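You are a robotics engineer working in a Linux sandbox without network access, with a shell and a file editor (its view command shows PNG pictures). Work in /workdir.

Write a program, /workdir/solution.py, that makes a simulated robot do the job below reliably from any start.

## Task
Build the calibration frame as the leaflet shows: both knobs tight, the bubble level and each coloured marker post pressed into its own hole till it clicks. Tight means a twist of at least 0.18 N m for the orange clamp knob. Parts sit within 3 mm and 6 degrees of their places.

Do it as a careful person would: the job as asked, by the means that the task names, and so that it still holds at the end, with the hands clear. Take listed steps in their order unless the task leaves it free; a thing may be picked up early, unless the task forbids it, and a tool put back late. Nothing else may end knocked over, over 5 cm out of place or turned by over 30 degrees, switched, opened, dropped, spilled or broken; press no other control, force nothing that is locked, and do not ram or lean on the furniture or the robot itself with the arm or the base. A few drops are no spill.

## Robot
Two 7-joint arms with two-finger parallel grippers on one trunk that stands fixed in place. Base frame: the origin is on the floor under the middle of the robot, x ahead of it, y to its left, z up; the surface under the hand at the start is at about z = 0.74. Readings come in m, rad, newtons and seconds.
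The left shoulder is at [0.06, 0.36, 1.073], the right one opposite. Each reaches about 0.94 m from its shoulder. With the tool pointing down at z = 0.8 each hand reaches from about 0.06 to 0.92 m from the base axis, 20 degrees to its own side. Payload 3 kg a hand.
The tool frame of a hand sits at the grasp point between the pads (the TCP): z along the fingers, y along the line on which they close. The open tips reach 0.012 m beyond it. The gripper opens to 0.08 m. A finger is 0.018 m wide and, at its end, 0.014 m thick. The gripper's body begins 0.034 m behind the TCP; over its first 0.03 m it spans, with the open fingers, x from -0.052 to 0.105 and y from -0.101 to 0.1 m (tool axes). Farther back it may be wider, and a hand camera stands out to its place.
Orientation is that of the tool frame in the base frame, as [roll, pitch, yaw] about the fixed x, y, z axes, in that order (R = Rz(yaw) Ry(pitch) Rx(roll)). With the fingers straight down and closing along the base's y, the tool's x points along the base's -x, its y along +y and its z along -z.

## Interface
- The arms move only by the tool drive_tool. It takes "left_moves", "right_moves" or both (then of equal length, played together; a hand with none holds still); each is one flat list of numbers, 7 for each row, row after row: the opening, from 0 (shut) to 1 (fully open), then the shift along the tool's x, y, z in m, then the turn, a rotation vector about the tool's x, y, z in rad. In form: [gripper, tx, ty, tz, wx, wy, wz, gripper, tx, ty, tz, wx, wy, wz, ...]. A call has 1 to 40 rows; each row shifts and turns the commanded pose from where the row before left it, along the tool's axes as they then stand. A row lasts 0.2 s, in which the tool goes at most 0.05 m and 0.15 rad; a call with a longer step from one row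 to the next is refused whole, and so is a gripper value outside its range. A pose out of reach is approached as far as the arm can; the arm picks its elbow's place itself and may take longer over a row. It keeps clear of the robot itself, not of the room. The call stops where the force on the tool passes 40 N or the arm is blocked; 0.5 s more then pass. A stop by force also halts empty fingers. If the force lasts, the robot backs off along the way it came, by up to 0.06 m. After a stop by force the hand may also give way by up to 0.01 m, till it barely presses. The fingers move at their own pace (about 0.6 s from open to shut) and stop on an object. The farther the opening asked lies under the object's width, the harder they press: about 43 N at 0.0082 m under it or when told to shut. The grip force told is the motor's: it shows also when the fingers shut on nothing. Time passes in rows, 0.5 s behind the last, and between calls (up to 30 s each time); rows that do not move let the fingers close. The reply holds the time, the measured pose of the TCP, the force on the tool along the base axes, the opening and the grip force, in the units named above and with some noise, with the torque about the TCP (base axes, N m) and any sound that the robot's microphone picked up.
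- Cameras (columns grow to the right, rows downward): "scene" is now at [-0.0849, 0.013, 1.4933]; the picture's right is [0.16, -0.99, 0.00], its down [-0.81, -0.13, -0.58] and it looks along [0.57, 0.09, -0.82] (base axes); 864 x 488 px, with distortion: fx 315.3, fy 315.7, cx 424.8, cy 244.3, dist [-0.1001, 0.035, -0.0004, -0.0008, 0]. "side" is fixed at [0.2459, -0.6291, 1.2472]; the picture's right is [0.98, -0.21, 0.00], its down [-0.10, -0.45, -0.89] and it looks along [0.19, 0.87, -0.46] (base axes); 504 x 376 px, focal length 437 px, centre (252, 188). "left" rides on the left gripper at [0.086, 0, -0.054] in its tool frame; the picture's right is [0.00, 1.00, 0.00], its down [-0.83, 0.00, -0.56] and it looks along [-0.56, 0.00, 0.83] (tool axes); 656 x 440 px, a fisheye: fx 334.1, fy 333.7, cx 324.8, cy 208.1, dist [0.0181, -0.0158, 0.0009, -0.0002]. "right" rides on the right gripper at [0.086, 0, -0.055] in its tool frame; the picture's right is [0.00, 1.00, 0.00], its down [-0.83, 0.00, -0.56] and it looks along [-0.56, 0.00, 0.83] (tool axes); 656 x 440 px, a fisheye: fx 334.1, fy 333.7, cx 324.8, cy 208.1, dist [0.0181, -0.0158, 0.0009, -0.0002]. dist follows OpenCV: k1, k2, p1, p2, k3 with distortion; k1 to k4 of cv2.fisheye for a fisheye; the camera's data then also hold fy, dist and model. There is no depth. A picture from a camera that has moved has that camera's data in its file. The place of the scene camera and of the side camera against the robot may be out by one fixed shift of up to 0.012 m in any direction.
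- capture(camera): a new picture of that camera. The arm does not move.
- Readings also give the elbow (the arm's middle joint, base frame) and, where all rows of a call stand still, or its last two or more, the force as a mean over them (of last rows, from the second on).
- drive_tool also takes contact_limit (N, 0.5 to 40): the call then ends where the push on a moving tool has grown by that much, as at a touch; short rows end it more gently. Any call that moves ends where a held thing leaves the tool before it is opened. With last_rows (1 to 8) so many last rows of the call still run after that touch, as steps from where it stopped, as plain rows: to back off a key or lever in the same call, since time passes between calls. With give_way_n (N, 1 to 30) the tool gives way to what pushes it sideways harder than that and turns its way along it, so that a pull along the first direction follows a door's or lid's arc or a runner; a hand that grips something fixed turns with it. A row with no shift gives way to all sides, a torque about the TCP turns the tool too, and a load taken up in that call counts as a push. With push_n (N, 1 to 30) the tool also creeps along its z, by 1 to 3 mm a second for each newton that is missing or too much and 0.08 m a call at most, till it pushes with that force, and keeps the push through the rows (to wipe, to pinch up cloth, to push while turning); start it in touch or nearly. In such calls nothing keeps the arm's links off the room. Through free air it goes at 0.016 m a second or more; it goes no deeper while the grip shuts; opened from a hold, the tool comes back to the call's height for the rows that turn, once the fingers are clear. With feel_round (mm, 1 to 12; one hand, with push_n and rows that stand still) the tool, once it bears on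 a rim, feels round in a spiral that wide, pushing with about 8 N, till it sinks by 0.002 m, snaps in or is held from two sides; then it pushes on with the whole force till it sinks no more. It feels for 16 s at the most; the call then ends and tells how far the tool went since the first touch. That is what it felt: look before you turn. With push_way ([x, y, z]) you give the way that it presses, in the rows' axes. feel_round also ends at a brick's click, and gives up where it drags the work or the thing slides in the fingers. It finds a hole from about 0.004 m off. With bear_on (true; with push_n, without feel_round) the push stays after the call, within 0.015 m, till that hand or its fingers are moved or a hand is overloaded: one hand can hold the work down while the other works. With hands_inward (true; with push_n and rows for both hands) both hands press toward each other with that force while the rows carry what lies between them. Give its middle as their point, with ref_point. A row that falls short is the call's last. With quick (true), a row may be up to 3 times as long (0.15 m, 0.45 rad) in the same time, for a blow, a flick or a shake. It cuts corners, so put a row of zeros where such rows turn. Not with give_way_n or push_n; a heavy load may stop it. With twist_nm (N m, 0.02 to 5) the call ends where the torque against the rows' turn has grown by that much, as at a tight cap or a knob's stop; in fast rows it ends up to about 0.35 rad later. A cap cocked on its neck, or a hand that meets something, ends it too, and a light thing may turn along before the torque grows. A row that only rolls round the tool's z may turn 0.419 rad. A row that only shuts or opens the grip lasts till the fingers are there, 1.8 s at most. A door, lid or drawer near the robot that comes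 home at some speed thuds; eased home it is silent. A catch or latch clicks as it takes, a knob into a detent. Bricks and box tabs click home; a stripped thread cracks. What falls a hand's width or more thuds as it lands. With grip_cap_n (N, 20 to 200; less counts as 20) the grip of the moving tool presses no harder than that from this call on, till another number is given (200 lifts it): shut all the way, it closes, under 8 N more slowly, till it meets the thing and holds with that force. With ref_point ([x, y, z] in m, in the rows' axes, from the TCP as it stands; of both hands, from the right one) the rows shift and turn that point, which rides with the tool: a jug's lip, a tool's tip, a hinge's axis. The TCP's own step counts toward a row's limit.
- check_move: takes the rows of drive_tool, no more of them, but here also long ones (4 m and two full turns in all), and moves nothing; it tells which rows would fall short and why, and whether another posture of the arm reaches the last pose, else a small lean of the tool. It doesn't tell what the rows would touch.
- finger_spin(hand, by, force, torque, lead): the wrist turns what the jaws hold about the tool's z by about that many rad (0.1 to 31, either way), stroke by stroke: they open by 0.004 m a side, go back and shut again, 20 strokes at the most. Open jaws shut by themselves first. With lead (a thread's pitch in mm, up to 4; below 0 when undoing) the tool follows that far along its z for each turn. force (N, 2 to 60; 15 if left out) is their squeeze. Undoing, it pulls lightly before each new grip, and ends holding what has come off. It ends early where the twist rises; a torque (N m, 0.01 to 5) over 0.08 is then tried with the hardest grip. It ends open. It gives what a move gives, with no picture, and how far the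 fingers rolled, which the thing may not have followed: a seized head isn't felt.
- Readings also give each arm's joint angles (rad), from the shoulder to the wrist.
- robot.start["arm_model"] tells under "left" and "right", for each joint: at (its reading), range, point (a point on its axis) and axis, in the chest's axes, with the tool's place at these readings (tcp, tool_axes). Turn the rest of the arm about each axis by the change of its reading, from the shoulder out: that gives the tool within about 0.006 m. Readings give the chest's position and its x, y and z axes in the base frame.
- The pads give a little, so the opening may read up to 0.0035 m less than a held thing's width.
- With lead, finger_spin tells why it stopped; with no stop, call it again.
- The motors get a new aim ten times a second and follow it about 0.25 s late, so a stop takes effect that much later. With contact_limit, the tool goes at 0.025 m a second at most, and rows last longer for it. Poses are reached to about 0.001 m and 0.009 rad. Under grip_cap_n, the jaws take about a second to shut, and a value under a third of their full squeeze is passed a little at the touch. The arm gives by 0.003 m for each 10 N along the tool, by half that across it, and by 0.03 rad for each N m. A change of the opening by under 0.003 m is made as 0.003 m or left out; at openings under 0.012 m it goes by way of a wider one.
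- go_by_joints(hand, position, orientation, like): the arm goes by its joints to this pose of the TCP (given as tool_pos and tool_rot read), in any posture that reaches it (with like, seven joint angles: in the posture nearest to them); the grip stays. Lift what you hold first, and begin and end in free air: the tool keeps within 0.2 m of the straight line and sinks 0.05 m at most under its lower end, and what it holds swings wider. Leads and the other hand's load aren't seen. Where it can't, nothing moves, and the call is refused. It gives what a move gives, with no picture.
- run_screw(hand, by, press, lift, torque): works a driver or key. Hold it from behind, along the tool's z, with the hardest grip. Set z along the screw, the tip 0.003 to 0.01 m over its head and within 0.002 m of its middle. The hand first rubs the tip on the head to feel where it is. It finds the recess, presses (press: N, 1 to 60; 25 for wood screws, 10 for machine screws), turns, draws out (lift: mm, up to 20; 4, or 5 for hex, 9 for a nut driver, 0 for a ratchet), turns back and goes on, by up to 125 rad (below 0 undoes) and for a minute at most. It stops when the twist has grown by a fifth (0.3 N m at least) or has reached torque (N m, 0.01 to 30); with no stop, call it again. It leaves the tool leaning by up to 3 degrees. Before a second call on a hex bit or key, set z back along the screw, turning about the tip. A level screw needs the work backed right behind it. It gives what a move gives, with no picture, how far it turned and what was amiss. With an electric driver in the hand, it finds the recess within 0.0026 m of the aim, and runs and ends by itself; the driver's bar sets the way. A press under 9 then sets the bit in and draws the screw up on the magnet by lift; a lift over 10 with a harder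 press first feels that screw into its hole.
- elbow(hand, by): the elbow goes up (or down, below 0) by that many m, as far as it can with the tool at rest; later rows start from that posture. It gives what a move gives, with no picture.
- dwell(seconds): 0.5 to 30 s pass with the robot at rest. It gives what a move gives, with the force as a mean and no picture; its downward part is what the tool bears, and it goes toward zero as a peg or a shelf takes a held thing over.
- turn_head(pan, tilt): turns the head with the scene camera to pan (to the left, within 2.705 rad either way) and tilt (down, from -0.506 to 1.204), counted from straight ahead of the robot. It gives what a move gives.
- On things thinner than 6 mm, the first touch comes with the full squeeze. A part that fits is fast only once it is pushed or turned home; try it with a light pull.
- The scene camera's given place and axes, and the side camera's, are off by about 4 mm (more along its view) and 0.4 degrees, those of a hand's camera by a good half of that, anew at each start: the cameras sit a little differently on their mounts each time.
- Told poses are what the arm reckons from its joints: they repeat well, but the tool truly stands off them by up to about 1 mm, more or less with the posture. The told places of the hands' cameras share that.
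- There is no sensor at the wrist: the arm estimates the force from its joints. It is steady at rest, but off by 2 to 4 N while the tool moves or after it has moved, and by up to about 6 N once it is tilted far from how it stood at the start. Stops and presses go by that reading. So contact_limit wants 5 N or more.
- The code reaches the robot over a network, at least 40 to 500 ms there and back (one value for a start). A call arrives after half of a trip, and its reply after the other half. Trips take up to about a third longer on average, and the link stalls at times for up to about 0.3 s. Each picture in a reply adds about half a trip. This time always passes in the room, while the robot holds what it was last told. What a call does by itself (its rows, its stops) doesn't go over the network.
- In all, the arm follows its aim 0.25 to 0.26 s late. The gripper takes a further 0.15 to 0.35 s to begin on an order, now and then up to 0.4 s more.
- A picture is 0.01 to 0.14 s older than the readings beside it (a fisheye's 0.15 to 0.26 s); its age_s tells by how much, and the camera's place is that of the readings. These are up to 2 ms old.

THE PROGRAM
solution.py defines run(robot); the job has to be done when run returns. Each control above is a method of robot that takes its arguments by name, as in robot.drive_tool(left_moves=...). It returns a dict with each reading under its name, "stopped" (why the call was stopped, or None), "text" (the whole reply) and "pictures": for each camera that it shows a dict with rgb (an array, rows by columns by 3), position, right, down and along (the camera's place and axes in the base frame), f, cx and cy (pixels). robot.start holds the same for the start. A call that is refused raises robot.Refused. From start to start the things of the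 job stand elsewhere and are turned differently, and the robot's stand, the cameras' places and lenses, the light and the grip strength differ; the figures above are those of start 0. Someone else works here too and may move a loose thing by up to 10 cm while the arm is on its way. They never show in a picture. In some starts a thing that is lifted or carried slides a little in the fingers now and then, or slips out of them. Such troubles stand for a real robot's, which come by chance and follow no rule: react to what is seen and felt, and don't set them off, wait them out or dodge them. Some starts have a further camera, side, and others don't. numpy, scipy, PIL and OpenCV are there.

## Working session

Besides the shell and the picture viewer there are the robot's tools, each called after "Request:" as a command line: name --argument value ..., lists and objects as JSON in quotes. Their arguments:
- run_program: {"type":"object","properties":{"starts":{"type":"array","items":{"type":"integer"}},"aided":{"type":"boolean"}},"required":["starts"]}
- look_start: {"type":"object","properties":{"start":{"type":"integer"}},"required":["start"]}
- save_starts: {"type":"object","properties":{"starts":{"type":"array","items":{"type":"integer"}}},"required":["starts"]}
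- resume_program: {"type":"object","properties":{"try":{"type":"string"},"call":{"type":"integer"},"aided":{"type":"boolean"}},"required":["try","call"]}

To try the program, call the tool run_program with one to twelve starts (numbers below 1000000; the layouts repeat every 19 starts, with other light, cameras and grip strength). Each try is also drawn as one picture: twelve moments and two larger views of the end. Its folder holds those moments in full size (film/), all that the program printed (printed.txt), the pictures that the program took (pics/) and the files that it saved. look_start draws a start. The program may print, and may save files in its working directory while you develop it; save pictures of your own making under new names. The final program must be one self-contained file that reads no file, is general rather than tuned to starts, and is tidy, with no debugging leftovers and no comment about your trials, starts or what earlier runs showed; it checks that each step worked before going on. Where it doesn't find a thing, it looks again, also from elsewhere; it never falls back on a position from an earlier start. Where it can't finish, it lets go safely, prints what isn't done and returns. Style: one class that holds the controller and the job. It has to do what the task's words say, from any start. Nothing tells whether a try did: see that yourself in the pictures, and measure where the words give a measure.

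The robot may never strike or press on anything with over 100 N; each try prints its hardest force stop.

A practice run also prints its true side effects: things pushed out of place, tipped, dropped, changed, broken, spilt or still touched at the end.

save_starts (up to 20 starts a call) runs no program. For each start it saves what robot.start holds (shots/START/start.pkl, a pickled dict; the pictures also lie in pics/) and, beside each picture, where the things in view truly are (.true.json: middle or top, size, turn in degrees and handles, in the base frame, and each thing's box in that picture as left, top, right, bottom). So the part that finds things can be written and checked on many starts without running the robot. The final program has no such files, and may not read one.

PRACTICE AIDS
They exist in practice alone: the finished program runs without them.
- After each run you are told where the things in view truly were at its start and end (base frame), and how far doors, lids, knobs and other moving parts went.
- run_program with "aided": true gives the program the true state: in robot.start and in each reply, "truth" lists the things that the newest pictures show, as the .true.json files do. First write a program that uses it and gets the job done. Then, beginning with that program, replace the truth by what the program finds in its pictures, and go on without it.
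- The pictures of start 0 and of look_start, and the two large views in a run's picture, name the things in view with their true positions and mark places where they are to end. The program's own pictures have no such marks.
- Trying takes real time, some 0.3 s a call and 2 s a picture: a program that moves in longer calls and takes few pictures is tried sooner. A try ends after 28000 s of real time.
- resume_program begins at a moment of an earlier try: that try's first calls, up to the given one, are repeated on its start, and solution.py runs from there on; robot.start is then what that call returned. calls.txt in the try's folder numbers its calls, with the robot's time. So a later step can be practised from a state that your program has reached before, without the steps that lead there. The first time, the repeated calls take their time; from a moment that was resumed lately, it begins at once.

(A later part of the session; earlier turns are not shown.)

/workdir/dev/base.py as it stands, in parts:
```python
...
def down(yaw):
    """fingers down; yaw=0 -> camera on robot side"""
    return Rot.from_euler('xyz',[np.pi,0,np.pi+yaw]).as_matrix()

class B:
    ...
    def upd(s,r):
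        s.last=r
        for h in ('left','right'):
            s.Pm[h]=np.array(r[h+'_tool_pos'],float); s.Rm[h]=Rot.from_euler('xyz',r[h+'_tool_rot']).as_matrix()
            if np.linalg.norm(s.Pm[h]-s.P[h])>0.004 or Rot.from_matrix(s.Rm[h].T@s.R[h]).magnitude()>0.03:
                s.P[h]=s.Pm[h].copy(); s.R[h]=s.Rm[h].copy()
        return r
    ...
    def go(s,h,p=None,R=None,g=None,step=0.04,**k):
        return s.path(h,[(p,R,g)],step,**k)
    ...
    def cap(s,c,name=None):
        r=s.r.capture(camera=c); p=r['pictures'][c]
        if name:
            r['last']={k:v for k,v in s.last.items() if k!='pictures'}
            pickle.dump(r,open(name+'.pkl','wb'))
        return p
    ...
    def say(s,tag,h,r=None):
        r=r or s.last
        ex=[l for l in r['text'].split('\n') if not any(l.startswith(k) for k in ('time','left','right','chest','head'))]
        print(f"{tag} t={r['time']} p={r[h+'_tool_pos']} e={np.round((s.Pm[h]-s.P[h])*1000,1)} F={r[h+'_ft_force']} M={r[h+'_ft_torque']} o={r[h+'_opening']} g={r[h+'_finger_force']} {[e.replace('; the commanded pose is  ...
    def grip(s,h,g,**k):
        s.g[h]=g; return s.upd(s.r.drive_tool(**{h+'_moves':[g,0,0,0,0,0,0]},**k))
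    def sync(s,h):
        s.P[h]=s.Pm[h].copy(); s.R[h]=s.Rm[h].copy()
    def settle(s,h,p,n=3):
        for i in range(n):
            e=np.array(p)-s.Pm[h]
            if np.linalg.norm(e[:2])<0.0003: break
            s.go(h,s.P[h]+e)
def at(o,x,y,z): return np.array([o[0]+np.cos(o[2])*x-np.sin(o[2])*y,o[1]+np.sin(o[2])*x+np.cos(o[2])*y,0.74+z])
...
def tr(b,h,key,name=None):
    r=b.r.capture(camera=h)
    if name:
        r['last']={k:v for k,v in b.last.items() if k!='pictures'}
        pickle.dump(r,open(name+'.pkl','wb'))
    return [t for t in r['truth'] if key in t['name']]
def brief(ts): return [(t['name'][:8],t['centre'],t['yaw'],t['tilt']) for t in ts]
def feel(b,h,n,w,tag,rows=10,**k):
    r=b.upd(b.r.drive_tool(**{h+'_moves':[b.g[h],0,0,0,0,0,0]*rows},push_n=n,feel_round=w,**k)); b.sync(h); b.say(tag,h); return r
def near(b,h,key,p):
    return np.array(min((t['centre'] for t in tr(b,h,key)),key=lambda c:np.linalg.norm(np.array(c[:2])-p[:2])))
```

Request:
resume_program --try "007_start0" --call 38 --aided true

```text
start 0: the program ran to its end; ended at 236 s after 27 calls; force stops 0; side effects: none; picture: runs/008_start0/film.png
truly, at the start (base frame, m): steel corner piece middle [0.472, 0.091, 0.758], turned -19.0 degrees; long frame arm middle [0.497, 0.421, 0.753], turned -169.0 degrees; short frame arm middle [0.581, 0.203, 0.753], turned 93.0 degrees; orange clamp knob middle [0.638, -0.062, 0.746], turned -18.0 degrees; orange clamp knob middle [0.433, 0.245, 0.746], turned 123.0 degrees; bubble level middle [0.559, -0.128, 0.75], turned 56.0 degrees; yellow marker post middle [0.47, -0.094, 0.748], turned -140.0 degrees; red marker post middle [0.447, -0.18, 0.791], turned 180.0 degrees; green marker post middle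 [0.333, -0.087, 0.748], turned 146.0 degrees; blue marker post middle [0.543, -0.18, 0.797], turned 180.0 degrees; white marker post middle [0.591, -0.18, 0.785], turned 180.0 degrees; calibration frame leaflet middle [0.829, 0.103, 0.873], turned -92.0 degrees
truly, at the end (base frame, m): steel corner piece middle [0.469, 0.091, 0.759], turned -22.0 degrees; long frame arm middle [0.555, 0.026, 0.753], turned -20.0 degrees; short frame arm middle [0.465, 0.166, 0.753], turned 69.0 degrees; orange clamp knob middle [0.638, -0.062, 0.746], turned -18.0 degrees; orange clamp knob middle [0.493, 0.048, 0.772], turned 6.0 degrees; bubble level middle [0.559, -0.128, 0.75], turned 56.0 degrees; yellow marker post middle [0.47, -0.094, 0.748], turned -140.0 degrees; red marker post middle [0.447, -0.18, 0.791], turned 180.0 degrees; green marker post middle [0.333, -0.087, 0.748], turned 146.0 degrees; blue marker post middle [0.543, -0.18, 0.797], turned 180.0 degrees; white marker post middle [0.591, -0.18, 0.785], turned 180.0 degrees; calibration frame leaflet middle [0.829, 0.103, 0.873], turned -92.0 degrees; white spacer middle [0.395, -0.475, 0.753], turned -90.0 degrees; white spacer middle [0.395, -0.53, 0.753], turned -90.0 degrees; battery pack middle [0.485, -0.5, 0.751], turned -90.0 degrees; gear motor middle [0.485, -0.623, 0.752], turned 90.0 degrees
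[0.433  0.245  0.7535]
down t=63.4 p=[0.4329, 0.245, 0.7533] e=[-0.2  0.7 -0.3] F=[-0.6, -0.7, -1.2] M=[0.11, -0.04, -0.19] o=0.0474 g=0.0 []
grip t=64.6 p=[0.4328, 0.2452, 0.7532] e=[-0.3  0.9 -0.4] F=[-0.7, -0.7, -1.1] M=[0.11, -0.06, -0.18] o=0.0266 g=43.3 []
down t=73.6 p=[0.4996, 0.0481, 0.7902] e=[0. 0. 0.] F=[0.3, -0.8, 0.9] M=[-0.07, -0.07, -0.01] o=0.0266 g=43.4 ['stopped in row 4 (left hand): the force on the tool changed by as much as was asked']
[ 0.7 -0.6 10.7]
feel t=79.4 p=[0.4974, 0.05, 0.785] e=[0. 0. 0.] F=[0.1, -0.6, 0.4] M=[-0.21, -0.14, 0.08] o=0.0266 g=43.0 ['the left tool went since the first touch: [-0.0023, 0.0018, -0.0048]', 'stopped in row 10 (left hand): it sank and bears again, or is held from two sides']
[-2.   0.4  5.5] [('orange c', [0.638, -0.062, 0.746], -18.0, 0), ('orange c', [0.498, 0.05, 0.778], 33.0, 0)]
spin t=145.6 p=[0.496, 0.0487, 0.7834] e=[0. 0. 0.] F=[-0.2, -0.6, -0.2] M=[-0.16, 0.04, -0.1] o=0.0418 g=0.0 ['fingers rolled: 20.071', 'strokes: 7']
[-2.9 -1.2  3.9] [('orange c', [0.638, -0.062, 0.746], -18.0, 0), ('orange c', [0.496, 0.049, 0.775], -42.0, 0), ('steel co', [0.47, 0.091, 0.758], -20.0, 0)]
spin t=209.7 p=[0.4944, 0.0494, 0.7814] e=[-1.6  0.7 -2. ] F=[-0.2, -0.3, -0.4] M=[0.05, 0.01, -0.04] o=0.0418 g=0.0 ['fingers rolled: 15.708', 'strokes: 6']
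[-4.6 -1.1  1.9] [('orange c', [0.638, -0.062, 0.746], -18.0, 0), ('orange c', [0.495, 0.048, 0.773], 136.0, 0), ('steel co', [0.47, 0.09, 0.758], -21.0, 0)]
spin t=235.4 p=[0.4938, 0.0485, 0.7811] e=[0. 0. 0.] F=[-0.2, 0.1, 0.9] M=[-0.12, -0.14, 0.08] o=0.0418 g=0.1 ['fingers rolled: 1.937', 'strokes: 3', 'stopped: the twist at the wrist rose to the torque asked for']
[-4.9 -2.2  1.6] [('orange c', [0.638, -0.062, 0.746], -18.0, 0), ('orange c', [0.493, 0.048, 0.772], 6.0, 0), ('steel co', [0.469, 0.091, 0.759], -22.0, 0)]
```

```bash
cd /workdir; tail -4 runs/008_start0/calls.txt
cat dev/base.py > solution.py; cat >> solution.py <<'EOF'
def run(robot):
    b=B(robot); h='left'; b.upd(robot.start); b.sync(h)
    b.grip(h,0); b.say('grip',h)
    for sgn,n in ((-1,12),(1,40)):
        out=[]
        for i in range(n):
            r=b.upd(robot.drive_tool(left_moves=[0,0,0,0,0,0,0.015*sgn]+[0]*14))
            out.append((round(r['left_tool_rot'][2],3),r['left_ft_torque'][2]))
            if 'crack' in r['text'] or 'sound' in r['text']: b.say('x',h)
            if i%10==9: out.append([x[2] for x in brief(tr(b,h,'knob')+tr(b,h,'steel')+tr(b,h,'long'))])
        print(out)
EOF
```

```text
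62 209.9 s capture
63 235.4 s finger_spin
64 235.5 s capture
65 235.6 s capture
```

Request:
resume_program --try "008_start0" --call 63 --aided true

```text
start 0: the program ran to its end; ended at 301 s after 68 calls; force stops 0; side effects: cf knob1 is still touched; picture: runs/009_start0/film.png
truly, at the start (base frame, m): steel corner piece middle [0.472, 0.091, 0.758], turned -19.0 degrees; long frame arm middle [0.497, 0.421, 0.753], turned -169.0 degrees; short frame arm middle [0.581, 0.203, 0.753], turned 93.0 degrees; orange clamp knob middle [0.638, -0.062, 0.746], turned -18.0 degrees; orange clamp knob middle [0.433, 0.245, 0.746], turned 123.0 degrees; bubble level middle [0.559, -0.128, 0.75], turned 56.0 degrees; yellow marker post middle [0.47, -0.094, 0.748], turned -140.0 degrees; red marker post middle [0.447, -0.18, 0.791], turned 180.0 degrees; green marker post middle [0.333, -0.087, 0.748], turned 146.0 degrees; blue marker post middle [0.543, -0.18, 0.797], turned 180.0 degrees; white marker post middle [0.591, -0.18, 0.785], turned 180.0 degrees; calibration frame leaflet middle [0.829, 0.103, 0.873], turned -92.0 degrees
truly, at the end (base frame, m): steel corner piece middle [0.474, 0.093, 0.759], turned -29.0 degrees; long frame arm middle [0.552, 0.019, 0.753], turned -27.0 degrees; short frame arm middle [0.479, 0.169, 0.753], turned 63.0 degrees; orange clamp knob middle [0.638, -0.062, 0.746], turned -18.0 degrees; orange clamp knob middle [0.493, 0.048, 0.772], turned -17.0 degrees; bubble level middle [0.559, -0.128, 0.75], turned 56.0 degrees; yellow marker post middle [0.47, -0.094, 0.748], turned -140.0 degrees; red marker post middle [0.447, -0.18, 0.791], turned 180.0 degrees; green marker post middle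 [0.333, -0.087, 0.748], turned 146.0 degrees; blue marker post middle [0.543, -0.18, 0.797], turned 180.0 degrees; white marker post middle [0.591, -0.18, 0.785], turned 180.0 degrees; calibration frame leaflet middle [0.829, 0.103, 0.873], turned -92.0 degrees; white spacer middle [0.395, -0.475, 0.753], turned -90.0 degrees; white spacer middle [0.395, -0.53, 0.753], turned -90.0 degrees; battery pack middle [0.485, -0.5, 0.751], turned -90.0 degrees; gear motor middle [0.485, -0.623, 0.752], turned 90.0 degrees
grip t=237.1 p=[0.494, 0.0484, 0.7812] e=[0.1 0.  0. ] F=[1.2, -3.0, 0.4] M=[-0.29, -0.19, -0.04] o=0.0263 g=43.4 []
[(0.321, 0.02), (0.337, -0.14), (0.353, -0.09), (0.367, -0.21), (0.382, 0.04), (0.398, 0.12), (0.412, -0.02), (0.422, -0.14), (0.437, -0.07), (0.452, -0.03), [-18.0, 12.0, -21.0, -19.0], (0.467, -0.03), (0.482, -0.19)]
[(0.478, 0.14), (0.464, 0.21), (0.45, 0.12), (0.436, 0.31), (0.421, 0.14), (0.407, 0.33), (0.393, 0.2), (0.375, 0.38), (0.363, 0.1), (0.346, 0.23), [-18.0, 6.0, -23.0, -21.0], (0.332, 0.17), (0.316, 0.26), (0.304, 0.28), (0.286, 0.09), (0.274, 0.04), (0.255, 0.05), (0.241, 0.08), (0.227, 0.25), (0.214, 0.1), (0.199, 0.25), [-18.0, -2.0, -24.0, -22.0], (0.182, 0.22), (0.168, 0.27), (0.153, 0.35), (0.14, 0.17), (0.117, 0.18), (0.108, 0.27), (0.096, 0.21), (0.077, 0.44), (0.064, 0.19), (0.045, 0.33), [-18.0, -9.0, -26.0, -24.0], (0.033, 0.04), (0.019, 0.22), (0.002, 0.26), (-0.012, 0.42), (-0.025, 0.59), (-0.044, 0.26), (-0.056, 0.2), (-0.073, 0.39), (-0.085, 0.14), (-0.103, 0.42), [-18.0, -17.0, -29.0, -27.0]]
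```

```bash
cd /workdir; cat >> dev/base.py <<'EOF'
def mz(b,h,n=25):
    v=np.array([b.upd(b.r.drive_tool(**{h+'_moves':[b.g[h],0,0,0,0,0,0]}))[h+'_ft_torque'][2] for i in range(n)])
    return round(v.mean(),3),round(v.std(),3)
def roll(b,h,a,n=1,**k):
    return b.upd(b.r.drive_tool(**{h+'_moves':[b.g[h],0,0,0,0,0,a/n]*n},**k))
EOF
cat dev/base.py > solution.py; cat >> solution.py <<'EOF'
def run(robot):
    b=B(robot); h='left'; b.upd(robot.start); b.sync(h)
    r=robot.dwell(seconds=2); print(r['text'])
    print('rest',mz(b,h))
    roll(b,h,-0.2,2); print('free-',mz(b,h)); roll(b,h,0.2,2); print('free+',mz(b,h)); b.sync(h)
    C=(0.4320,0.0738,np.radians(-21))
    # right hand holds the long arm's end, leaning away
    R=down(C[2]+np.pi)@Rot.from_euler('y',-0.6).as_matrix()
    p=np.array([0.555,0.026,0.74+0.022])+0.095*np.array([np.cos(np.radians(-20.3)),np.sin(np.radians(-20.3)),0])
    print(R[:,2])
    b.go('right',[0.6,-0.3,1.0],down(1.5),0.6); b.go('right',p-0.1*R[:,2],R); b.say('r','right'); b.go('right',p,contact_limit=8); b.say('r','right'); b.grip('right',0); b.say('r','right')
    b.grip(h,0); print('grip',mz(b,h))
    for i in range(14):
        r=roll(b,h,0.15,2); ex=[l for l in r['text'].split('\n') if not any(l.startswith(k) for k in ('time','left','right','chest','head'))]
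        print(round(r['left_tool_rot'][2],3),mz(b,h,12),[x[2] for x in brief(tr(b,h,'knob')+tr(b,h,'steel')+tr(b,h,'long'))],ex)
EOF
```

```text
(no output)
```

Request:
resume_program --try "008_start0" --call 63 --aided true

```text
start 0: the program ran to its end; ended at 483 s after 332 calls; force stops 0; side effects: cf long is still touched; cf knob1 is still touched; picture: runs/010_start0/film.png
truly, at the start (base frame, m): steel corner piece middle [0.472, 0.091, 0.758], turned -19.0 degrees; long frame arm middle [0.497, 0.421, 0.753], turned -169.0 degrees; short frame arm middle [0.581, 0.203, 0.753], turned 93.0 degrees; orange clamp knob middle [0.638, -0.062, 0.746], turned -18.0 degrees; orange clamp knob middle [0.433, 0.245, 0.746], turned 123.0 degrees; bubble level middle [0.559, -0.128, 0.75], turned 56.0 degrees; yellow marker post middle [0.47, -0.094, 0.748], turned -140.0 degrees; red marker post middle [0.447, -0.18, 0.791], turned 180.0 degrees; green marker post middle [0.333, -0.087, 0.748], turned 146.0 degrees; blue marker post middle [0.543, -0.18, 0.797], turned 180.0 degrees; white marker post middle [0.591, -0.18, 0.785], turned 180.0 degrees; calibration frame leaflet middle [0.829, 0.103, 0.873], turned -92.0 degrees
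truly, at the end (base frame, m): steel corner piece middle [0.469, 0.091, 0.759], turned -22.0 degrees; long frame arm middle [0.555, 0.026, 0.753], turned -21.0 degrees; short frame arm middle [0.466, 0.167, 0.753], turned 69.0 degrees; orange clamp knob middle [0.638, -0.062, 0.746], turned -18.0 degrees; orange clamp knob middle [0.493, 0.048, 0.772], turned -84.0 degrees; bubble level middle [0.559, -0.128, 0.75], turned 56.0 degrees; yellow marker post middle [0.47, -0.094, 0.748], turned -140.0 degrees; red marker post middle [0.447, -0.18, 0.791], turned 180.0 degrees; green marker post middle [0.333, -0.087, 0.748], turned 146.0 degrees; blue marker post middle [0.543, -0.18, 0.797], turned 180.0 degrees; white marker post middle [0.591, -0.18, 0.785], turned 180.0 degrees; calibration frame leaflet middle [0.852, 0.171, 0.873], turned -89.0 degrees
time: 238.0
left_tool_pos: [0.4939, 0.0484, 0.7812]
left_tool_rot: [3.142, 0.002, 0.309]
left_ft_force: [-0.1, 0.1, 0.7]
left_mean force: [-0.18, 0.14, 0.86]
left_ft_torque: [-0.12, -0.13, 0.08]
left_opening: 0.0418
left_finger_force: 0.1
left_joint angles: [-0.023, 0.609, 0.581, 2.21, -0.696, 0.511, -1.73]
left_elbow: [0.298, 0.3199, 1.2932]
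right_tool_pos: [0.3498, -0.4495, 1.1003]
right_tool_rot: [3.141, 0.0, 3.14]
right_ft_force: [2.1, 1.3, -1.6]
right_mean force: [2.03, 1.21, -1.55]
right_ft_torque: [-0.08, 0.23, 0.0]
right_opening: 0.0799
right_finger_force: 0.1
right_joint angles: [0.005, -0.85, -0.257, 2.705, -0.201, 1.276, -0.106]
right_elbow: [-0.125, -0.3817, 1.342]
chest position: [-0.0001, -0.0003, 1.0731]
chest axes: [[1.0, 0.0, 0.0], [0.0, 1.0, 0.0], [0.0, 0.0, 1.0]]
head pan, tilt: [0.162, 0.955]
rest (np.float64(0.086), np.float64(0.008))
free- (np.float64(-0.138), np.float64(0.009))
free+ (np.float64(-0.082), np.float64(0.009))
[-0.52713916  0.20234977 -0.82533561]
r t=305.0 p=[0.695, -0.0282, 0.8438] e=[-1.8 -1.  -0.7] F=[0.7, -1.6, -3.4] M=[0.24, 0.26, -0.02] o=0.0481 g=0.0 []
r t=309.6 p=[0.6439, -0.0069, 0.7621] e=[-0.2  0.1  0.1] F=[2.3, -1.5, -3.2] M=[0.23, 0.39, -0.1] o=0.0481 g=0.1 []
r t=311.3 p=[0.6439, -0.0069, 0.7622] e=[-0.2  0.1  0.2] F=[2.1, -1.8, -3.4] M=[0.31, 0.34, -0.05] o=0.0259 g=42.5 []
grip (np.float64(-0.026), np.float64(0.031))
0.164 (np.float64(0.013), np.float64(0.027)) [-18.0, -4.0, -22.0, -20.0] []
0.016 (np.float64(0.035), np.float64(0.019)) [-18.0, -12.0, -22.0, -20.0] []
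-0.131 (np.float64(0.04), np.float64(0.026)) [-18.0, -21.0, -22.0, -20.0] []
-0.278 (np.float64(0.062), np.float64(0.025)) [-18.0, -29.0, -22.0, -20.0] []
-0.427 (np.float64(0.156), np.float64(0.027)) [-18.0, -38.0, -22.0, -20.0] []
-0.581 (np.float64(0.037), np.float64(0.037)) [-18.0, -46.0, -22.0, -20.0] []
-0.728 (np.float64(-0.035), np.float64(0.032)) [-18.0, -55.0, -22.0, -20.0] []
-0.877 (np.float64(0.151), np.float64(0.021)) [-18.0, -63.0, -22.0, -20.0] []
-1.021 (np.float64(0.122), np.float64(0.053)) [-18.0, -71.0, -22.0, -20.0] []
-1.173 (np.float64(0.047), np.float64(0.017)) [-18.0, -79.0, -22.0, -20.0] []
-1.33 (np.float64(0.098), np.float64(0.034)) [-18.0, -81.0, -22.0, -20.0] []
-1.48 (np.float64(0.114), np.float64(0.027)) [-18.0, -82.0, -22.0, -20.0] []
-1.634 (np.float64(-0.03), np.float64(0.055)) [-18.0, -82.0, -22.0, -20.0] []
-1.776 (np.float64(0.091), np.float64(0.025)) [-18.0, -84.0, -22.0, -21.0] []
```

View /workdir/runs/010_start0/film.png

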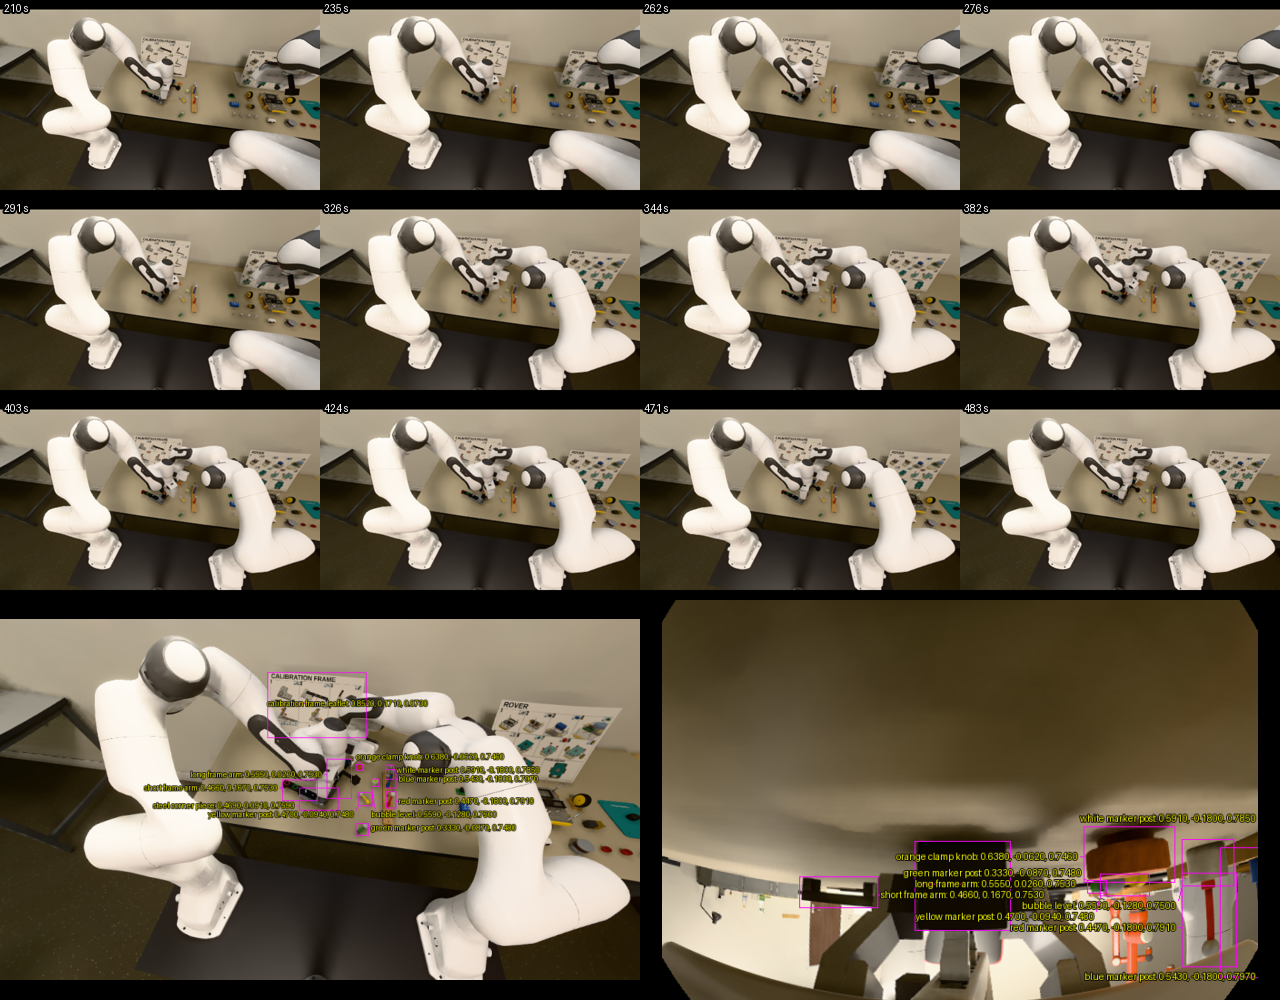

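```bash
cd /workdir; grep -n -v drive_tool runs/010_start0/calls.txt | head -20 | tail -3; awk '$2>304 && $2<316' runs/010_start0/calls.txt
cat dev/base.py > solution.py; cat >> solution.py <<'EOF'
def run(robot):
    b=B(robot); h='left'; b.upd(robot.start); b.sync(h)
    b.grip(h,0)
    for i in range(14):
        v=[]
        for k in range(6):
            r=roll(b,h,0.025); v.append(r['left_ft_torque'][2]); ex=[l for l in r['text'].split('\n') if not any(l.startswith(k) for k in ('time','left','right','chest','head'))]
            if ex: print(ex)
        print(round(r['left_tool_rot'][2],3),round(np.mean(v),2),v,[x[2] for x in brief(tr(b,h,'knob')+tr(b,h,'steel'))])
    b.grip(h,0.6); v=[roll(b,h,-0.025)['left_ft_torque'][2] for k in range(20)]; print('free-',np.mean(v),np.std(v))
    v=[roll(b,h,0.025)['left_ft_torque'][2] for k in range(20)]; print('free+',np.mean(v),np.std(v))
    for t in (0.05,0.1,0.15,0.2,0.3):
        for k in range(2):
            roll(b,h,-0.6,4); r=roll(b,h,0.6,12,twist_nm=t); print(t,r['stopped'] and r['stopped'][:18])
EOF
```

```text
63:63 235.4 s finger_spin
64:64 238.0 s dwell
185:185 343.0 s capture
143 305.0 s drive_tool
144 309.6 s drive_tool
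145 311.3 s drive_tool
146 313.0 s drive_tool
147 313.7 s drive_tool
148 314.5 s drive_tool
149 315.3 s drive_tool
```

Request:
resume_program --try "010_start0" --call 145 --aided true

```text
start 0: the program ran to its end; ended at 454 s after 174 calls; force stops 0; side effects: cf long is still touched; calframe leaflet is still touched; picture: runs/011_start0/film.png
truly, at the start (base frame, m): steel corner piece middle [0.472, 0.091, 0.758], turned -19.0 degrees; long frame arm middle [0.497, 0.421, 0.753], turned -169.0 degrees; short frame arm middle [0.581, 0.203, 0.753], turned 93.0 degrees; orange clamp knob middle [0.638, -0.062, 0.746], turned -18.0 degrees; orange clamp knob middle [0.433, 0.245, 0.746], turned 123.0 degrees; bubble level middle [0.559, -0.128, 0.75], turned 56.0 degrees; yellow marker post middle [0.47, -0.094, 0.748], turned -140.0 degrees; red marker post middle [0.447, -0.18, 0.791], turned 180.0 degrees; green marker post middle [0.333, -0.087, 0.748], turned 146.0 degrees; blue marker post middle [0.543, -0.18, 0.797], turned 180.0 degrees; white marker post middle [0.591, -0.18, 0.785], turned 180.0 degrees; calibration frame leaflet middle [0.829, 0.103, 0.873], turned -92.0 degrees
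truly, at the end (base frame, m): steel corner piece middle [0.469, 0.092, 0.759], turned -23.0 degrees; long frame arm middle [0.555, 0.026, 0.753], turned -21.0 degrees; short frame arm middle [0.466, 0.167, 0.753], turned 69.0 degrees; orange clamp knob middle [0.638, -0.062, 0.746], turned -18.0 degrees; orange clamp knob middle [0.493, 0.049, 0.772], turned -91.0 degrees; bubble level middle [0.559, -0.128, 0.75], turned 56.0 degrees; yellow marker post middle [0.47, -0.094, 0.748], turned -140.0 degrees; red marker post middle [0.447, -0.18, 0.791], turned 180.0 degrees; green marker post middle [0.333, -0.087, 0.748], turned 146.0 degrees; blue marker post middle [0.543, -0.18, 0.797], turned 180.0 degrees; white marker post middle [0.591, -0.18, 0.785], turned 180.0 degrees; calibration frame leaflet middle [0.852, 0.171, 0.873], turned -89.0 degrees
0.166 0.19 [0.22, 0.15, 0.24, 0.12, 0.2, 0.24] [-18.0, -3.0, -22.0]
0.018 0.13 [0.2, 0.13, 0.07, 0.17, 0.08, 0.15] [-18.0, -11.0, -22.0]
-0.127 0.2 [0.23, 0.17, 0.13, 0.19, 0.22, 0.29] [-18.0, -20.0, -22.0]
-0.283 0.3 [0.31, 0.31, 0.26, 0.32, 0.26, 0.31] [-18.0, -28.0, -22.0]
-0.424 0.15 [0.19, 0.22, 0.2, 0.13, 0.1, 0.06] [-18.0, -36.0, -22.0]
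-0.578 0.27 [0.17, 0.23, 0.2, 0.32, 0.39, 0.31] [-18.0, -45.0, -22.0]
-0.73 0.26 [0.29, 0.29, 0.36, 0.19, 0.16, 0.25] [-18.0, -53.0, -22.0]
-0.876 0.37 [0.35, 0.29, 0.38, 0.4, 0.45, 0.34] [-18.0, -61.0, -22.0]
-1.023 0.42 [0.53, 0.37, 0.43, 0.41, 0.37, 0.39] [-18.0, -69.0, -22.0]
-1.175 0.36 [0.42, 0.41, 0.32, 0.37, 0.33, 0.32] [-18.0, -75.0, -22.0]
-1.325 0.37 [0.41, 0.37, 0.38, 0.35, 0.36, 0.33] [-18.0, -81.0, -23.0]
-1.476 0.46 [0.41, 0.48, 0.5, 0.42, 0.45, 0.53] [-18.0, -86.0, -23.0]
-1.627 0.4 [0.45, 0.44, 0.47, 0.31, 0.36, 0.35] [-18.0, -89.0, -23.0]
-1.786 0.2 [0.24, 0.32, 0.24, 0.15, 0.12, 0.1] [-18.0, -91.0, -23.0]
free- -0.058499999999999996 0.09556542261717886
free+ -0.015000000000000003 0.035425979167836706
0.05 stopped in row 6 (
0.05 stopped in row 5 (
0.1 stopped in row 9 (
0.1 stopped in row 3 (
0.15 None
0.15 stopped in row 3 (
0.2 stopped in row 11 
0.2 None
0.3 None
0.3 None
```

```bash
cd /workdir; cat dev/base.py > solution.py; cat >> solution.py <<'EOF'
def run(robot):
    b=B(robot); h='left'; b.upd(robot.start); b.sync(h)
    def rep(t): 
        r=b.last; ex=[l for l in r['text'].split('\n') if not any(l.startswith(k) for k in ('time','left','right','chest','head'))]
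        print(t,r['left_tool_pos'],round(np.degrees(r['left_tool_rot'][2])),r['left_ft_torque'][2],r['left_ft_force'],r['left_joint angles'][6],[(x[1],x[2]) for x in brief(tr(b,h,'knob')[1:]+tr(b,h,'steel'))],ex)
    rep('0')
    for i in range(5):
        b.grip(h,0.55); roll(b,h,-0.4*(i>0),2); b.grip(h,0); roll(b,h,0.4,1); rep('fast')
    for i in range(3):
        b.grip(h,0.55); roll(b,h,-0.4,2); b.grip(h,0); roll(b,h,0.0,5,push_n=25); roll(b,h,0.4,1,push_n=25); rep('push')
EOF
```

```text
(no output)
```

Request:
resume_program --try "008_start0" --call 63 --aided true

```text
start 0: the program ran to its end; ended at 284 s after 53 calls; force stops 3, the hardest at 40 N; side effects: cf long is still touched; cf knob1 is still touched; picture: runs/012_start0/film.png
truly, at the start (base frame, m): steel corner piece middle [0.472, 0.091, 0.758], turned -19.0 degrees; long frame arm middle [0.497, 0.421, 0.753], turned -169.0 degrees; short frame arm middle [0.581, 0.203, 0.753], turned 93.0 degrees; orange clamp knob middle [0.638, -0.062, 0.746], turned -18.0 degrees; orange clamp knob middle [0.433, 0.245, 0.746], turned 123.0 degrees; bubble level middle [0.559, -0.128, 0.75], turned 56.0 degrees; yellow marker post middle [0.47, -0.094, 0.748], turned -140.0 degrees; red marker post middle [0.447, -0.18, 0.791], turned 180.0 degrees; green marker post middle [0.333, -0.087, 0.748], turned 146.0 degrees; blue marker post middle [0.543, -0.18, 0.797], turned 180.0 degrees; white marker post middle [0.591, -0.18, 0.785], turned 180.0 degrees; calibration frame leaflet middle [0.829, 0.103, 0.873], turned -92.0 degrees
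truly, at the end (base frame, m): steel corner piece middle [0.468, 0.09, 0.758], turned -48.0 degrees; long frame arm middle [0.517, -0.006, 0.753], turned -46.0 degrees; short frame arm middle [0.498, 0.16, 0.753], turned 44.0 degrees; orange clamp knob middle [0.637, -0.069, 0.746], turned -3.0 degrees; orange clamp knob middle [0.471, 0.041, 0.772], turned -39.0 degrees; bubble level middle [0.559, -0.128, 0.75], turned 56.0 degrees; yellow marker post middle [0.47, -0.094, 0.748], turned -140.0 degrees; red marker post middle [0.447, -0.18, 0.791], turned 180.0 degrees; green marker post middle [0.333, -0.087, 0.748], turned 146.0 degrees; blue marker post middle [0.543, -0.18, 0.797], turned 180.0 degrees; white marker post middle [0.591, -0.18, 0.785], turned 180.0 degrees; calibration frame leaflet middle [0.829, 0.103, 0.873], turned -92.0 degrees; white spacer middle [0.395, -0.475, 0.753], turned -90.0 degrees; white spacer middle [0.395, -0.53, 0.753], turned -90.0 degrees; battery pack middle [0.485, -0.5, 0.751], turned -90.0 degrees; gear motor middle [0.485, -0.623, 0.752], turned 90.0 degrees
0 [0.4939, 0.0484, 0.7812] 18 0.08 [-0.2, 0.1, 0.9] -1.73 [([0.493, 0.048, 0.772], 6.0), ([0.469, 0.091, 0.759], -22.0)] ['fingers rolled: 1.937', 'strokes: 3', 'stopped: the twist at the wrist rose to the torque asked for']
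fast [0.493, 0.0477, 0.7813] -4 0.37 [-2.6, -5.2, 0.0] -2.068 [([0.492, 0.048, 0.772], -16.0), ([0.471, 0.092, 0.759], -26.0)] []
fast [0.4931, 0.0476, 0.7812] -4 0.18 [-2.5, -3.1, -0.2] -2.068 [([0.489, 0.048, 0.772], -20.0), ([0.471, 0.093, 0.759], -30.0)] []
fast [0.4931, 0.0468, 0.7811] -5 0.12 [-0.8, -4.5, -0.4] -2.079 [([0.486, 0.047, 0.772], -27.0), ([0.473, 0.095, 0.759], -37.0)] []
fast [0.4931, 0.0459, 0.7815] -5 0.08 [-0.4, -3.7, -0.1] -2.075 [([0.482, 0.047, 0.772], -33.0), ([0.473, 0.095, 0.759], -42.0)] []
fast [0.4944, 0.0473, 0.7816] -6 0.0 [0.7, 0.1, -0.6] -2.082 [([0.471, 0.045, 0.772], -38.0), ([0.468, 0.094, 0.759], -47.0)] ['stopped in row 1 (left hand): the held thing left the tool; the commanded pose is now the measured one']
push [0.494, 0.0441, 0.7784] -6 0.1 [-3.4, -1.5, 19.6] -2.075 [([0.471, 0.044, 0.772], -39.0), ([0.467, 0.093, 0.758], -48.0)] ['stops so far: 1, the hardest at 40 N']
push [0.495, 0.0421, 0.7783] -15 0.01 [-0.2, -1.3, 21.5] -2.225 [([0.472, 0.043, 0.772], -39.0), ([0.468, 0.092, 0.758], -48.0)] ['stops so far: 2, the hardest at 40 N']
push [0.4941, 0.0406, 0.7783] -19 -0.02 [0.2, -0.8, 23.1] -2.292 [([0.471, 0.041, 0.772], -39.0), ([0.468, 0.09, 0.758], -48.0)] ['stops so far: 3, the hardest at 40 N']
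```

```bash
cd /workdir; cat >> dev/base.py <<'EOF'
def extra(r): return [l for l in r['text'].split('\n') if not any(l.startswith(k) for k in ('time','left','right','chest','head'))]
EOF
cat dev/base.py > solution.py; cat >> solution.py <<'EOF'
def run(robot):
    b=B(robot); h='left'; b.upd(robot.start); b.sync(h)
    b.grip(h,0.5); roll(b,h,-0.4,2)
    for i in range(9):
        b.grip(h,0); r=roll(b,h,0.8,2); o=b.grip(h,0.5)
        print(r['left_tool_pos'],r['left_ft_torque'][2],o['left_ft_torque'][2],r['left_ft_force'],r['left_opening'],[(x[1],x[2]) for x in brief(tr(b,h,'knob')[1:]+tr(b,h,'steel'))],extra(r))
        roll(b,h,-0.8,2)
EOF
```

```text
(no output)
```

Request:
resume_program --try "010_start0" --call 145 --aided true

```text
start 0: the program ran to its end; ended at 355 s after 56 calls; force stops 0; side effects: cf long is still touched; picture: runs/013_start0/film.png
truly, at the start (base frame, m): steel corner piece middle [0.472, 0.091, 0.758], turned -19.0 degrees; long frame arm middle [0.497, 0.421, 0.753], turned -169.0 degrees; short frame arm middle [0.581, 0.203, 0.753], turned 93.0 degrees; orange clamp knob middle [0.638, -0.062, 0.746], turned -18.0 degrees; orange clamp knob middle [0.433, 0.245, 0.746], turned 123.0 degrees; bubble level middle [0.559, -0.128, 0.75], turned 56.0 degrees; yellow marker post middle [0.47, -0.094, 0.748], turned -140.0 degrees; red marker post middle [0.447, -0.18, 0.791], turned 180.0 degrees; green marker post middle [0.333, -0.087, 0.748], turned 146.0 degrees; blue marker post middle [0.543, -0.18, 0.797], turned 180.0 degrees; white marker post middle [0.591, -0.18, 0.785], turned 180.0 degrees; calibration frame leaflet middle [0.829, 0.103, 0.873], turned -92.0 degrees
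truly, at the end (base frame, m): steel corner piece middle [0.471, 0.093, 0.759], turned -23.0 degrees; long frame arm middle [0.556, 0.027, 0.753], turned -21.0 degrees; short frame arm middle [0.468, 0.169, 0.753], turned 69.0 degrees; orange clamp knob middle [0.638, -0.062, 0.746], turned -18.0 degrees; orange clamp knob middle [0.494, 0.05, 0.772], turned -97.0 degrees; bubble level middle [0.559, -0.128, 0.75], turned 56.0 degrees; yellow marker post middle [0.47, -0.094, 0.748], turned -140.0 degrees; red marker post middle [0.447, -0.18, 0.791], turned 180.0 degrees; green marker post middle [0.333, -0.087, 0.748], turned 146.0 degrees; blue marker post middle [0.543, -0.18, 0.797], turned 180.0 degrees; white marker post middle [0.591, -0.18, 0.785], turned 180.0 degrees; calibration frame leaflet middle [0.852, 0.171, 0.873], turned -89.0 degrees
[0.4941, 0.0477, 0.7812] 0.35 -0.08 [0.9, -4.7, -0.5] 0.0266 [([0.493, 0.048, 0.772], -40.0), ([0.469, 0.09, 0.759], -22.0)] []
[0.4936, 0.0477, 0.7815] 0.42 -0.01 [1.5, -3.4, -0.9] 0.0266 [([0.493, 0.048, 0.772], -76.0), ([0.469, 0.09, 0.759], -22.0)] []
[0.4941, 0.0483, 0.7816] 0.08 -0.09 [-1.2, -0.4, 2.3] 0.0266 [([0.493, 0.048, 0.772], -82.0), ([0.469, 0.091, 0.759], -22.0)] []
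[0.4936, 0.0488, 0.7815] 0.04 -0.01 [0.3, 1.2, -1.3] 0.0266 [([0.493, 0.049, 0.772], -84.0), ([0.469, 0.092, 0.759], -23.0)] []
[0.494, 0.049, 0.7809] 0.09 -0.27 [-1.6, 3.0, -1.1] 0.0266 [([0.494, 0.049, 0.772], -87.0), ([0.47, 0.092, 0.759], -23.0)] []
[0.4937, 0.0493, 0.7817] 0.21 -0.05 [-0.6, 3.3, 0.6] 0.027 [([0.494, 0.049, 0.772], -89.0), ([0.47, 0.092, 0.759], -23.0)] []
[0.4935, 0.0497, 0.7812] 0.07 -0.26 [-3.2, 2.5, -1.7] 0.027 [([0.494, 0.05, 0.772], -92.0), ([0.47, 0.093, 0.759], -23.0)] []
[0.4941, 0.0498, 0.7812] 0.31 -0.08 [-2.1, 3.7, -0.7] 0.027 [([0.494, 0.05, 0.772], -94.0), ([0.471, 0.093, 0.759], -23.0)] []
[0.4937, 0.0499, 0.7814] 0.39 0.03 [-0.6, 1.1, -1.0] 0.027 [([0.494, 0.05, 0.772], -97.0), ([0.471, 0.093, 0.759], -23.0)] []
```

```bash
cd /workdir; tail -2 runs/013_start0/calls.txt; cat dev/base.py > solution.py; cat >> solution.py <<'EOF'
def run(robot):
    b=B(robot); h='left'; b.upd(robot.start); b.sync(h); b.sync('right')
    b.grip('right',0.6); b.go('right',b.P['right']+[-0.0,0,0.05]); b.go('right',[0.5,-0.2,1.05],down(1.5)); b.go('right',[0.35,-0.45,1.1],down(0))
    b.go(h,b.P[h]+[0,0,0.12])
    C=(0.4311,0.0766,np.radians(-22.6))
    R=down(-np.pi/2)@Rot.from_euler('y',-0.3).as_matrix()
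    K=np.array([0.559,-0.128,0.74+0.019])
    b.go(h,K+[0,0.03,0.14],R,0.6)
    for i in range(2):
        K[:2]=near(b,h,'level',K)[:2]; b.go(h,K-R[:,2]*(0.06-0.03*i),R,0.6)
    print(K); b.settle(h,K-R[:,2]*0.03); b.go(h,b.P[h]+R[:,2]*0.03,contact_limit=8); b.say('down',h); b.grip(h,0); b.say('grip',h)
    b.go(h,K+[0,0.02,0.07]); b.cap(h,'lev0')
    R=down(C[2]+0.8)@Rot.from_euler('y',-0.3).as_matrix()
    q=at(C,0.002,0,0.022+0.019+0.004); b.go(h,q+[0,0,0.04],R); b.go(h,q); b.settle(h,q); b.cap(h,'lev1')
    loc=lambda: np.round(Rot.from_euler('z',-C[2]).apply(b.Pm[h]-at(C,0,0,0.014+0.019))*1000,1)
    r=b.go(h,b.P[h]-[0,0,0.015],step=0.002,contact_limit=6); b.say('down',h); b.sync(h); print(loc())
    feel(b,h,25,4,'feel',push_way=list(map(float,-R[2]))); print(loc(),brief(tr(b,h,'level','lev2')))
    b.go(h,b.P[h]+[0,0,0.004],step=0.001); b.say('pull',h); b.go(h,b.P[h]-[0,0,0.004],step=0.001)
    b.grip(h,0.55); b.go(h,b.P[h]+[0,0,0.14]); print(brief(tr(b,h,'level','lev3')+tr(b,h,'steel')))
    # red post by the ball
    P=np.array([0.447,-0.18,0.744+0.093-0.0095+0.003]); R=down(-np.pi/2)
    b.go(h,P+[0,0,0.08],R,0.5); P[:2]=near(b,h,'red',P)[:2];b.go(h,P+[0,0,0.03]); b.settle(h,P+[0,0,0.03]); b.go(h,b.P[h]-[0,0,0.03],contact_limit=8); b.say('down',h); b.grip(h,0); b.say('grip',h); b.cap(h,'red0')
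    b.go(h,b.P[h]+[0,0,0.015],step=0.003); b.say('up',h); b.go(h,P+[0,0,0.06]); print(brief(tr(b,h,'red','red1')))
    S=(0.468,0.169,np.radians(69)); 
    q=at(S,0.158-0.0995+0.0015,0.0015,0.026+0.093-0.0065+0.004); b.go(h,q+[0,0,0.04],down(0)); b.go(h,q); b.settle(h,q); print(brief(tr(b,h,'red','red2')))
    loc=lambda: np.round((b.Pm[h]-at(S,0.158-0.0995,0,0.0165+0.093-0.0065))*1000,1)
    r=b.go(h,b.P[h]-[0,0,0.015],step=0.002,contact_limit=6); b.say('down',h); b.sync(h); print(loc())
    feel(b,h,25,5,'feel'); print(loc(),brief(tr(b,h,'red','red3')))
    b.grip(h,0.55); b.go(h,b.P[h]+[0,0,0.05]); print(brief(tr(b,h,'red','red4')+tr(b,h,'steel')))
EOF
```

```text
200 354.0 s capture
201 355.0 s drive_tool
```

Request:
resume_program --try "013_start0" --call 201 --aided true

```text
start 0: the program ran to its end; ended at 436 s after 57 calls; force stops 0; side effects: none; picture: runs/014_start0/film.png
truly, at the start (base frame, m): steel corner piece middle [0.472, 0.091, 0.758], turned -19.0 degrees; long frame arm middle [0.497, 0.421, 0.753], turned -169.0 degrees; short frame arm middle [0.581, 0.203, 0.753], turned 93.0 degrees; orange clamp knob middle [0.638, -0.062, 0.746], turned -18.0 degrees; orange clamp knob middle [0.433, 0.245, 0.746], turned 123.0 degrees; bubble level middle [0.559, -0.128, 0.75], turned 56.0 degrees; yellow marker post middle [0.47, -0.094, 0.748], turned -140.0 degrees; red marker post middle [0.447, -0.18, 0.791], turned 180.0 degrees; green marker post middle [0.333, -0.087, 0.748], turned 146.0 degrees; blue marker post middle [0.543, -0.18, 0.797], turned 180.0 degrees; white marker post middle [0.591, -0.18, 0.785], turned 180.0 degrees; calibration frame leaflet middle [0.829, 0.103, 0.873], turned -92.0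 degrees
truly, at the end (base frame, m): steel corner piece middle [0.471, 0.093, 0.759], turned -23.0 degrees; long frame arm middle [0.556, 0.027, 0.753], turned -21.0 degrees; short frame arm middle [0.468, 0.169, 0.753], turned 69.0 degrees; orange clamp knob middle [0.638, -0.062, 0.746], turned -18.0 degrees; orange clamp knob middle [0.494, 0.05, 0.772], turned -97.0 degrees; bubble level middle [0.431, 0.077, 0.765], turned 169.0 degrees; yellow marker post middle [0.47, -0.094, 0.748], turned -140.0 degrees; red marker post middle [0.384, 0.26, 0.749], turned -57.0 degrees; green marker post middle [0.333, -0.087, 0.748], turned 146.0 degrees; blue marker post middle [0.543, -0.18, 0.797], turned 180.0 degrees; white marker post middle [0.591, -0.18, 0.785], turned 180.0 degrees; white spacer middle [0.395, -0.475, 0.753], turned -90.0 degrees; white spacer middle [0.395, -0.53, 0.753], turned -90.0 degrees; calibration frame leaflet middle [0.852, 0.172, 0.873], turned -89.0 degrees; battery pack middle [0.485, -0.5, 0.751], turned -90.0 degrees; gear motor middle [0.485, -0.623, 0.752], turned 90.0 degrees
[ 0.559 -0.128  0.759]
down t=372.6 p=[0.559, -0.1277, 0.7584] e=[-0.  -0.1 -0.5] F=[-0.8, -0.7, -0.3] M=[-0.19, -0.17, 0.06] o=0.0477 g=0.1 []
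grip t=374.3 p=[0.5582, -0.1276, 0.7584] e=[-0.8  0.  -0.5] F=[-0.7, -0.3, 0.5] M=[-0.14, -0.08, -0.08] o=0.0248 g=42.6 []
down t=384.2 p=[0.4332, 0.0762, 0.7823] e=[0. 0. 0.] F=[-0.9, 0.8, -0.1] M=[-0.26, -0.17, -0.09] o=0.0244 g=42.7 ['stopped in row 4 (left hand): the force on the tool changed by as much as was asked']
[2.1 0.4 9.3]
feel t=388.1 p=[0.4309, 0.077, 0.7764] e=[0. 0. 0.] F=[-0.5, -0.8, 0.0] M=[-0.14, -0.14, -0.05] o=0.0244 g=43.3 ['the left tool went since the first touch: [-0.0023, 0.0006, -0.0059]', 'stopped in row 10 (left hand): it sank and bears again, or is held from two sides']
[-0.3  0.3  3.4] [('bubble l', [0.431, 0.077, 0.766], 169.0, 0)]
pull t=389.8 p=[0.4309, 0.0768, 0.7806] e=[ 0.  -0.2  0.2] F=[-0.4, -0.8, -1.4] M=[-0.12, -0.16, 0.11] o=0.0244 g=43.1 []
[('bubble l', [0.431, 0.077, 0.765], 169.0, 0), ('steel co', [0.471, 0.093, 0.759], -23.0, 0)]
down t=403.3 p=[0.4475, -0.18, 0.8305] e=[0.  0.2 0.4] F=[-0.3, -0.6, 0.1] M=[-0.06, -0.06, 0.02] o=0.0396 g=0.1 []
grip t=404.5 p=[0.4475, -0.18, 0.8305] e=[0.  0.2 0.4] F=[-0.4, -0.7, 0.2] M=[-0.07, -0.06, 0.03] o=0.017 g=43.5 []
up t=406.4 p=[0.4472, -0.1798, 0.8455] e=[-0.3  0.4  0.4] F=[-0.9, -1.2, -0.7] M=[-0.06, -0.17, -0.08] o=0.017 g=43.3 []
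[('red mark', [0.446, -0.18, 0.851], 180.0, 0)]
[('red mark', [0.488, 0.224, 0.817], -90.0, 1)]
down t=415.8 p=[0.4875, 0.2254, 0.8525] e=[0. 0. 0.] F=[-0.6, 0.5, 1.1] M=[-0.1, -0.04, -0.04] o=0.017 g=42.9 ['stopped in row 4 (left hand): the force on the tool changed by as much as was asked']
[-1.5  1.8  9.5]
feel t=432.7 p=[0.4837, 0.227, 0.8526] e=[0. 0. 0.] F=[-1.4, -5.7, 8.3] M=[-0.57, -0.13, 0.03] o=0.017 g=43.1 ['the left tool went since the first touch: [-0.0047, 0.0017, 0.0001]']
[-5.3  3.4  9.6] [('red mark', [0.484, 0.229, 0.813], -90.0, 4)]
[('red mark', [0.408, 0.232, 0.751], -49.0, 92), ('steel co', [0.471, 0.093, 0.759], -23.0, 0)]
```

```bash
cd /workdir; awk '$2>383' runs/014_start0/calls.txt | tr '\n' ';'; cat dev/base.py > solution.py; cat >> solution.py <<'EOF'
def run(robot):
    b=B(robot); h='left'; b.upd(robot.start); b.sync(h); b.g[h]=0
    for i in range(10):
        b.go(h,b.P[h]-[0,0,0.001],step=0.001); b.say(str(i),h); 
        if i%3==0: print(brief(tr(b,h,'level')))
        if 'click' in b.last['text']: break
    print(brief(tr(b,h,'level','lev')))
EOF
```

```text
225 384.2 s drive_tool;226 388.1 s drive_tool;227 388.1 s capture;228 389.8 s drive_tool;229 391.4 s drive_tool;230 392.5 s drive_tool;231 393.9 s drive_tool;232 394.0 s capture;233 394.1 s capture;234 398.0 s drive_tool;235 398.1 s capture;236 399.1 s drive_tool;237 399.9 s drive_tool;238 400.7 s drive_tool;239 401.5 s drive_tool;240 403.3 s drive_tool;241 404.5 s drive_tool;242 404.6 s capture;243 406.4 s drive_tool;244 407.4 s drive_tool;245 407.5 s capture;246 410.7 s drive_tool;247 411.8 s drive_tool;248 412.6 s drive_tool;249 413.4 s drive_tool;250 414.2 s drive_tool;251 414.3 s capture;252 415.8 s drive_tool;253 432.7 s drive_tool;254 432.8 s capture;255 434.9 s drive_tool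;256 435.9 s drive_tool;257 436.0 s capture;258 436.1 s capture;
```

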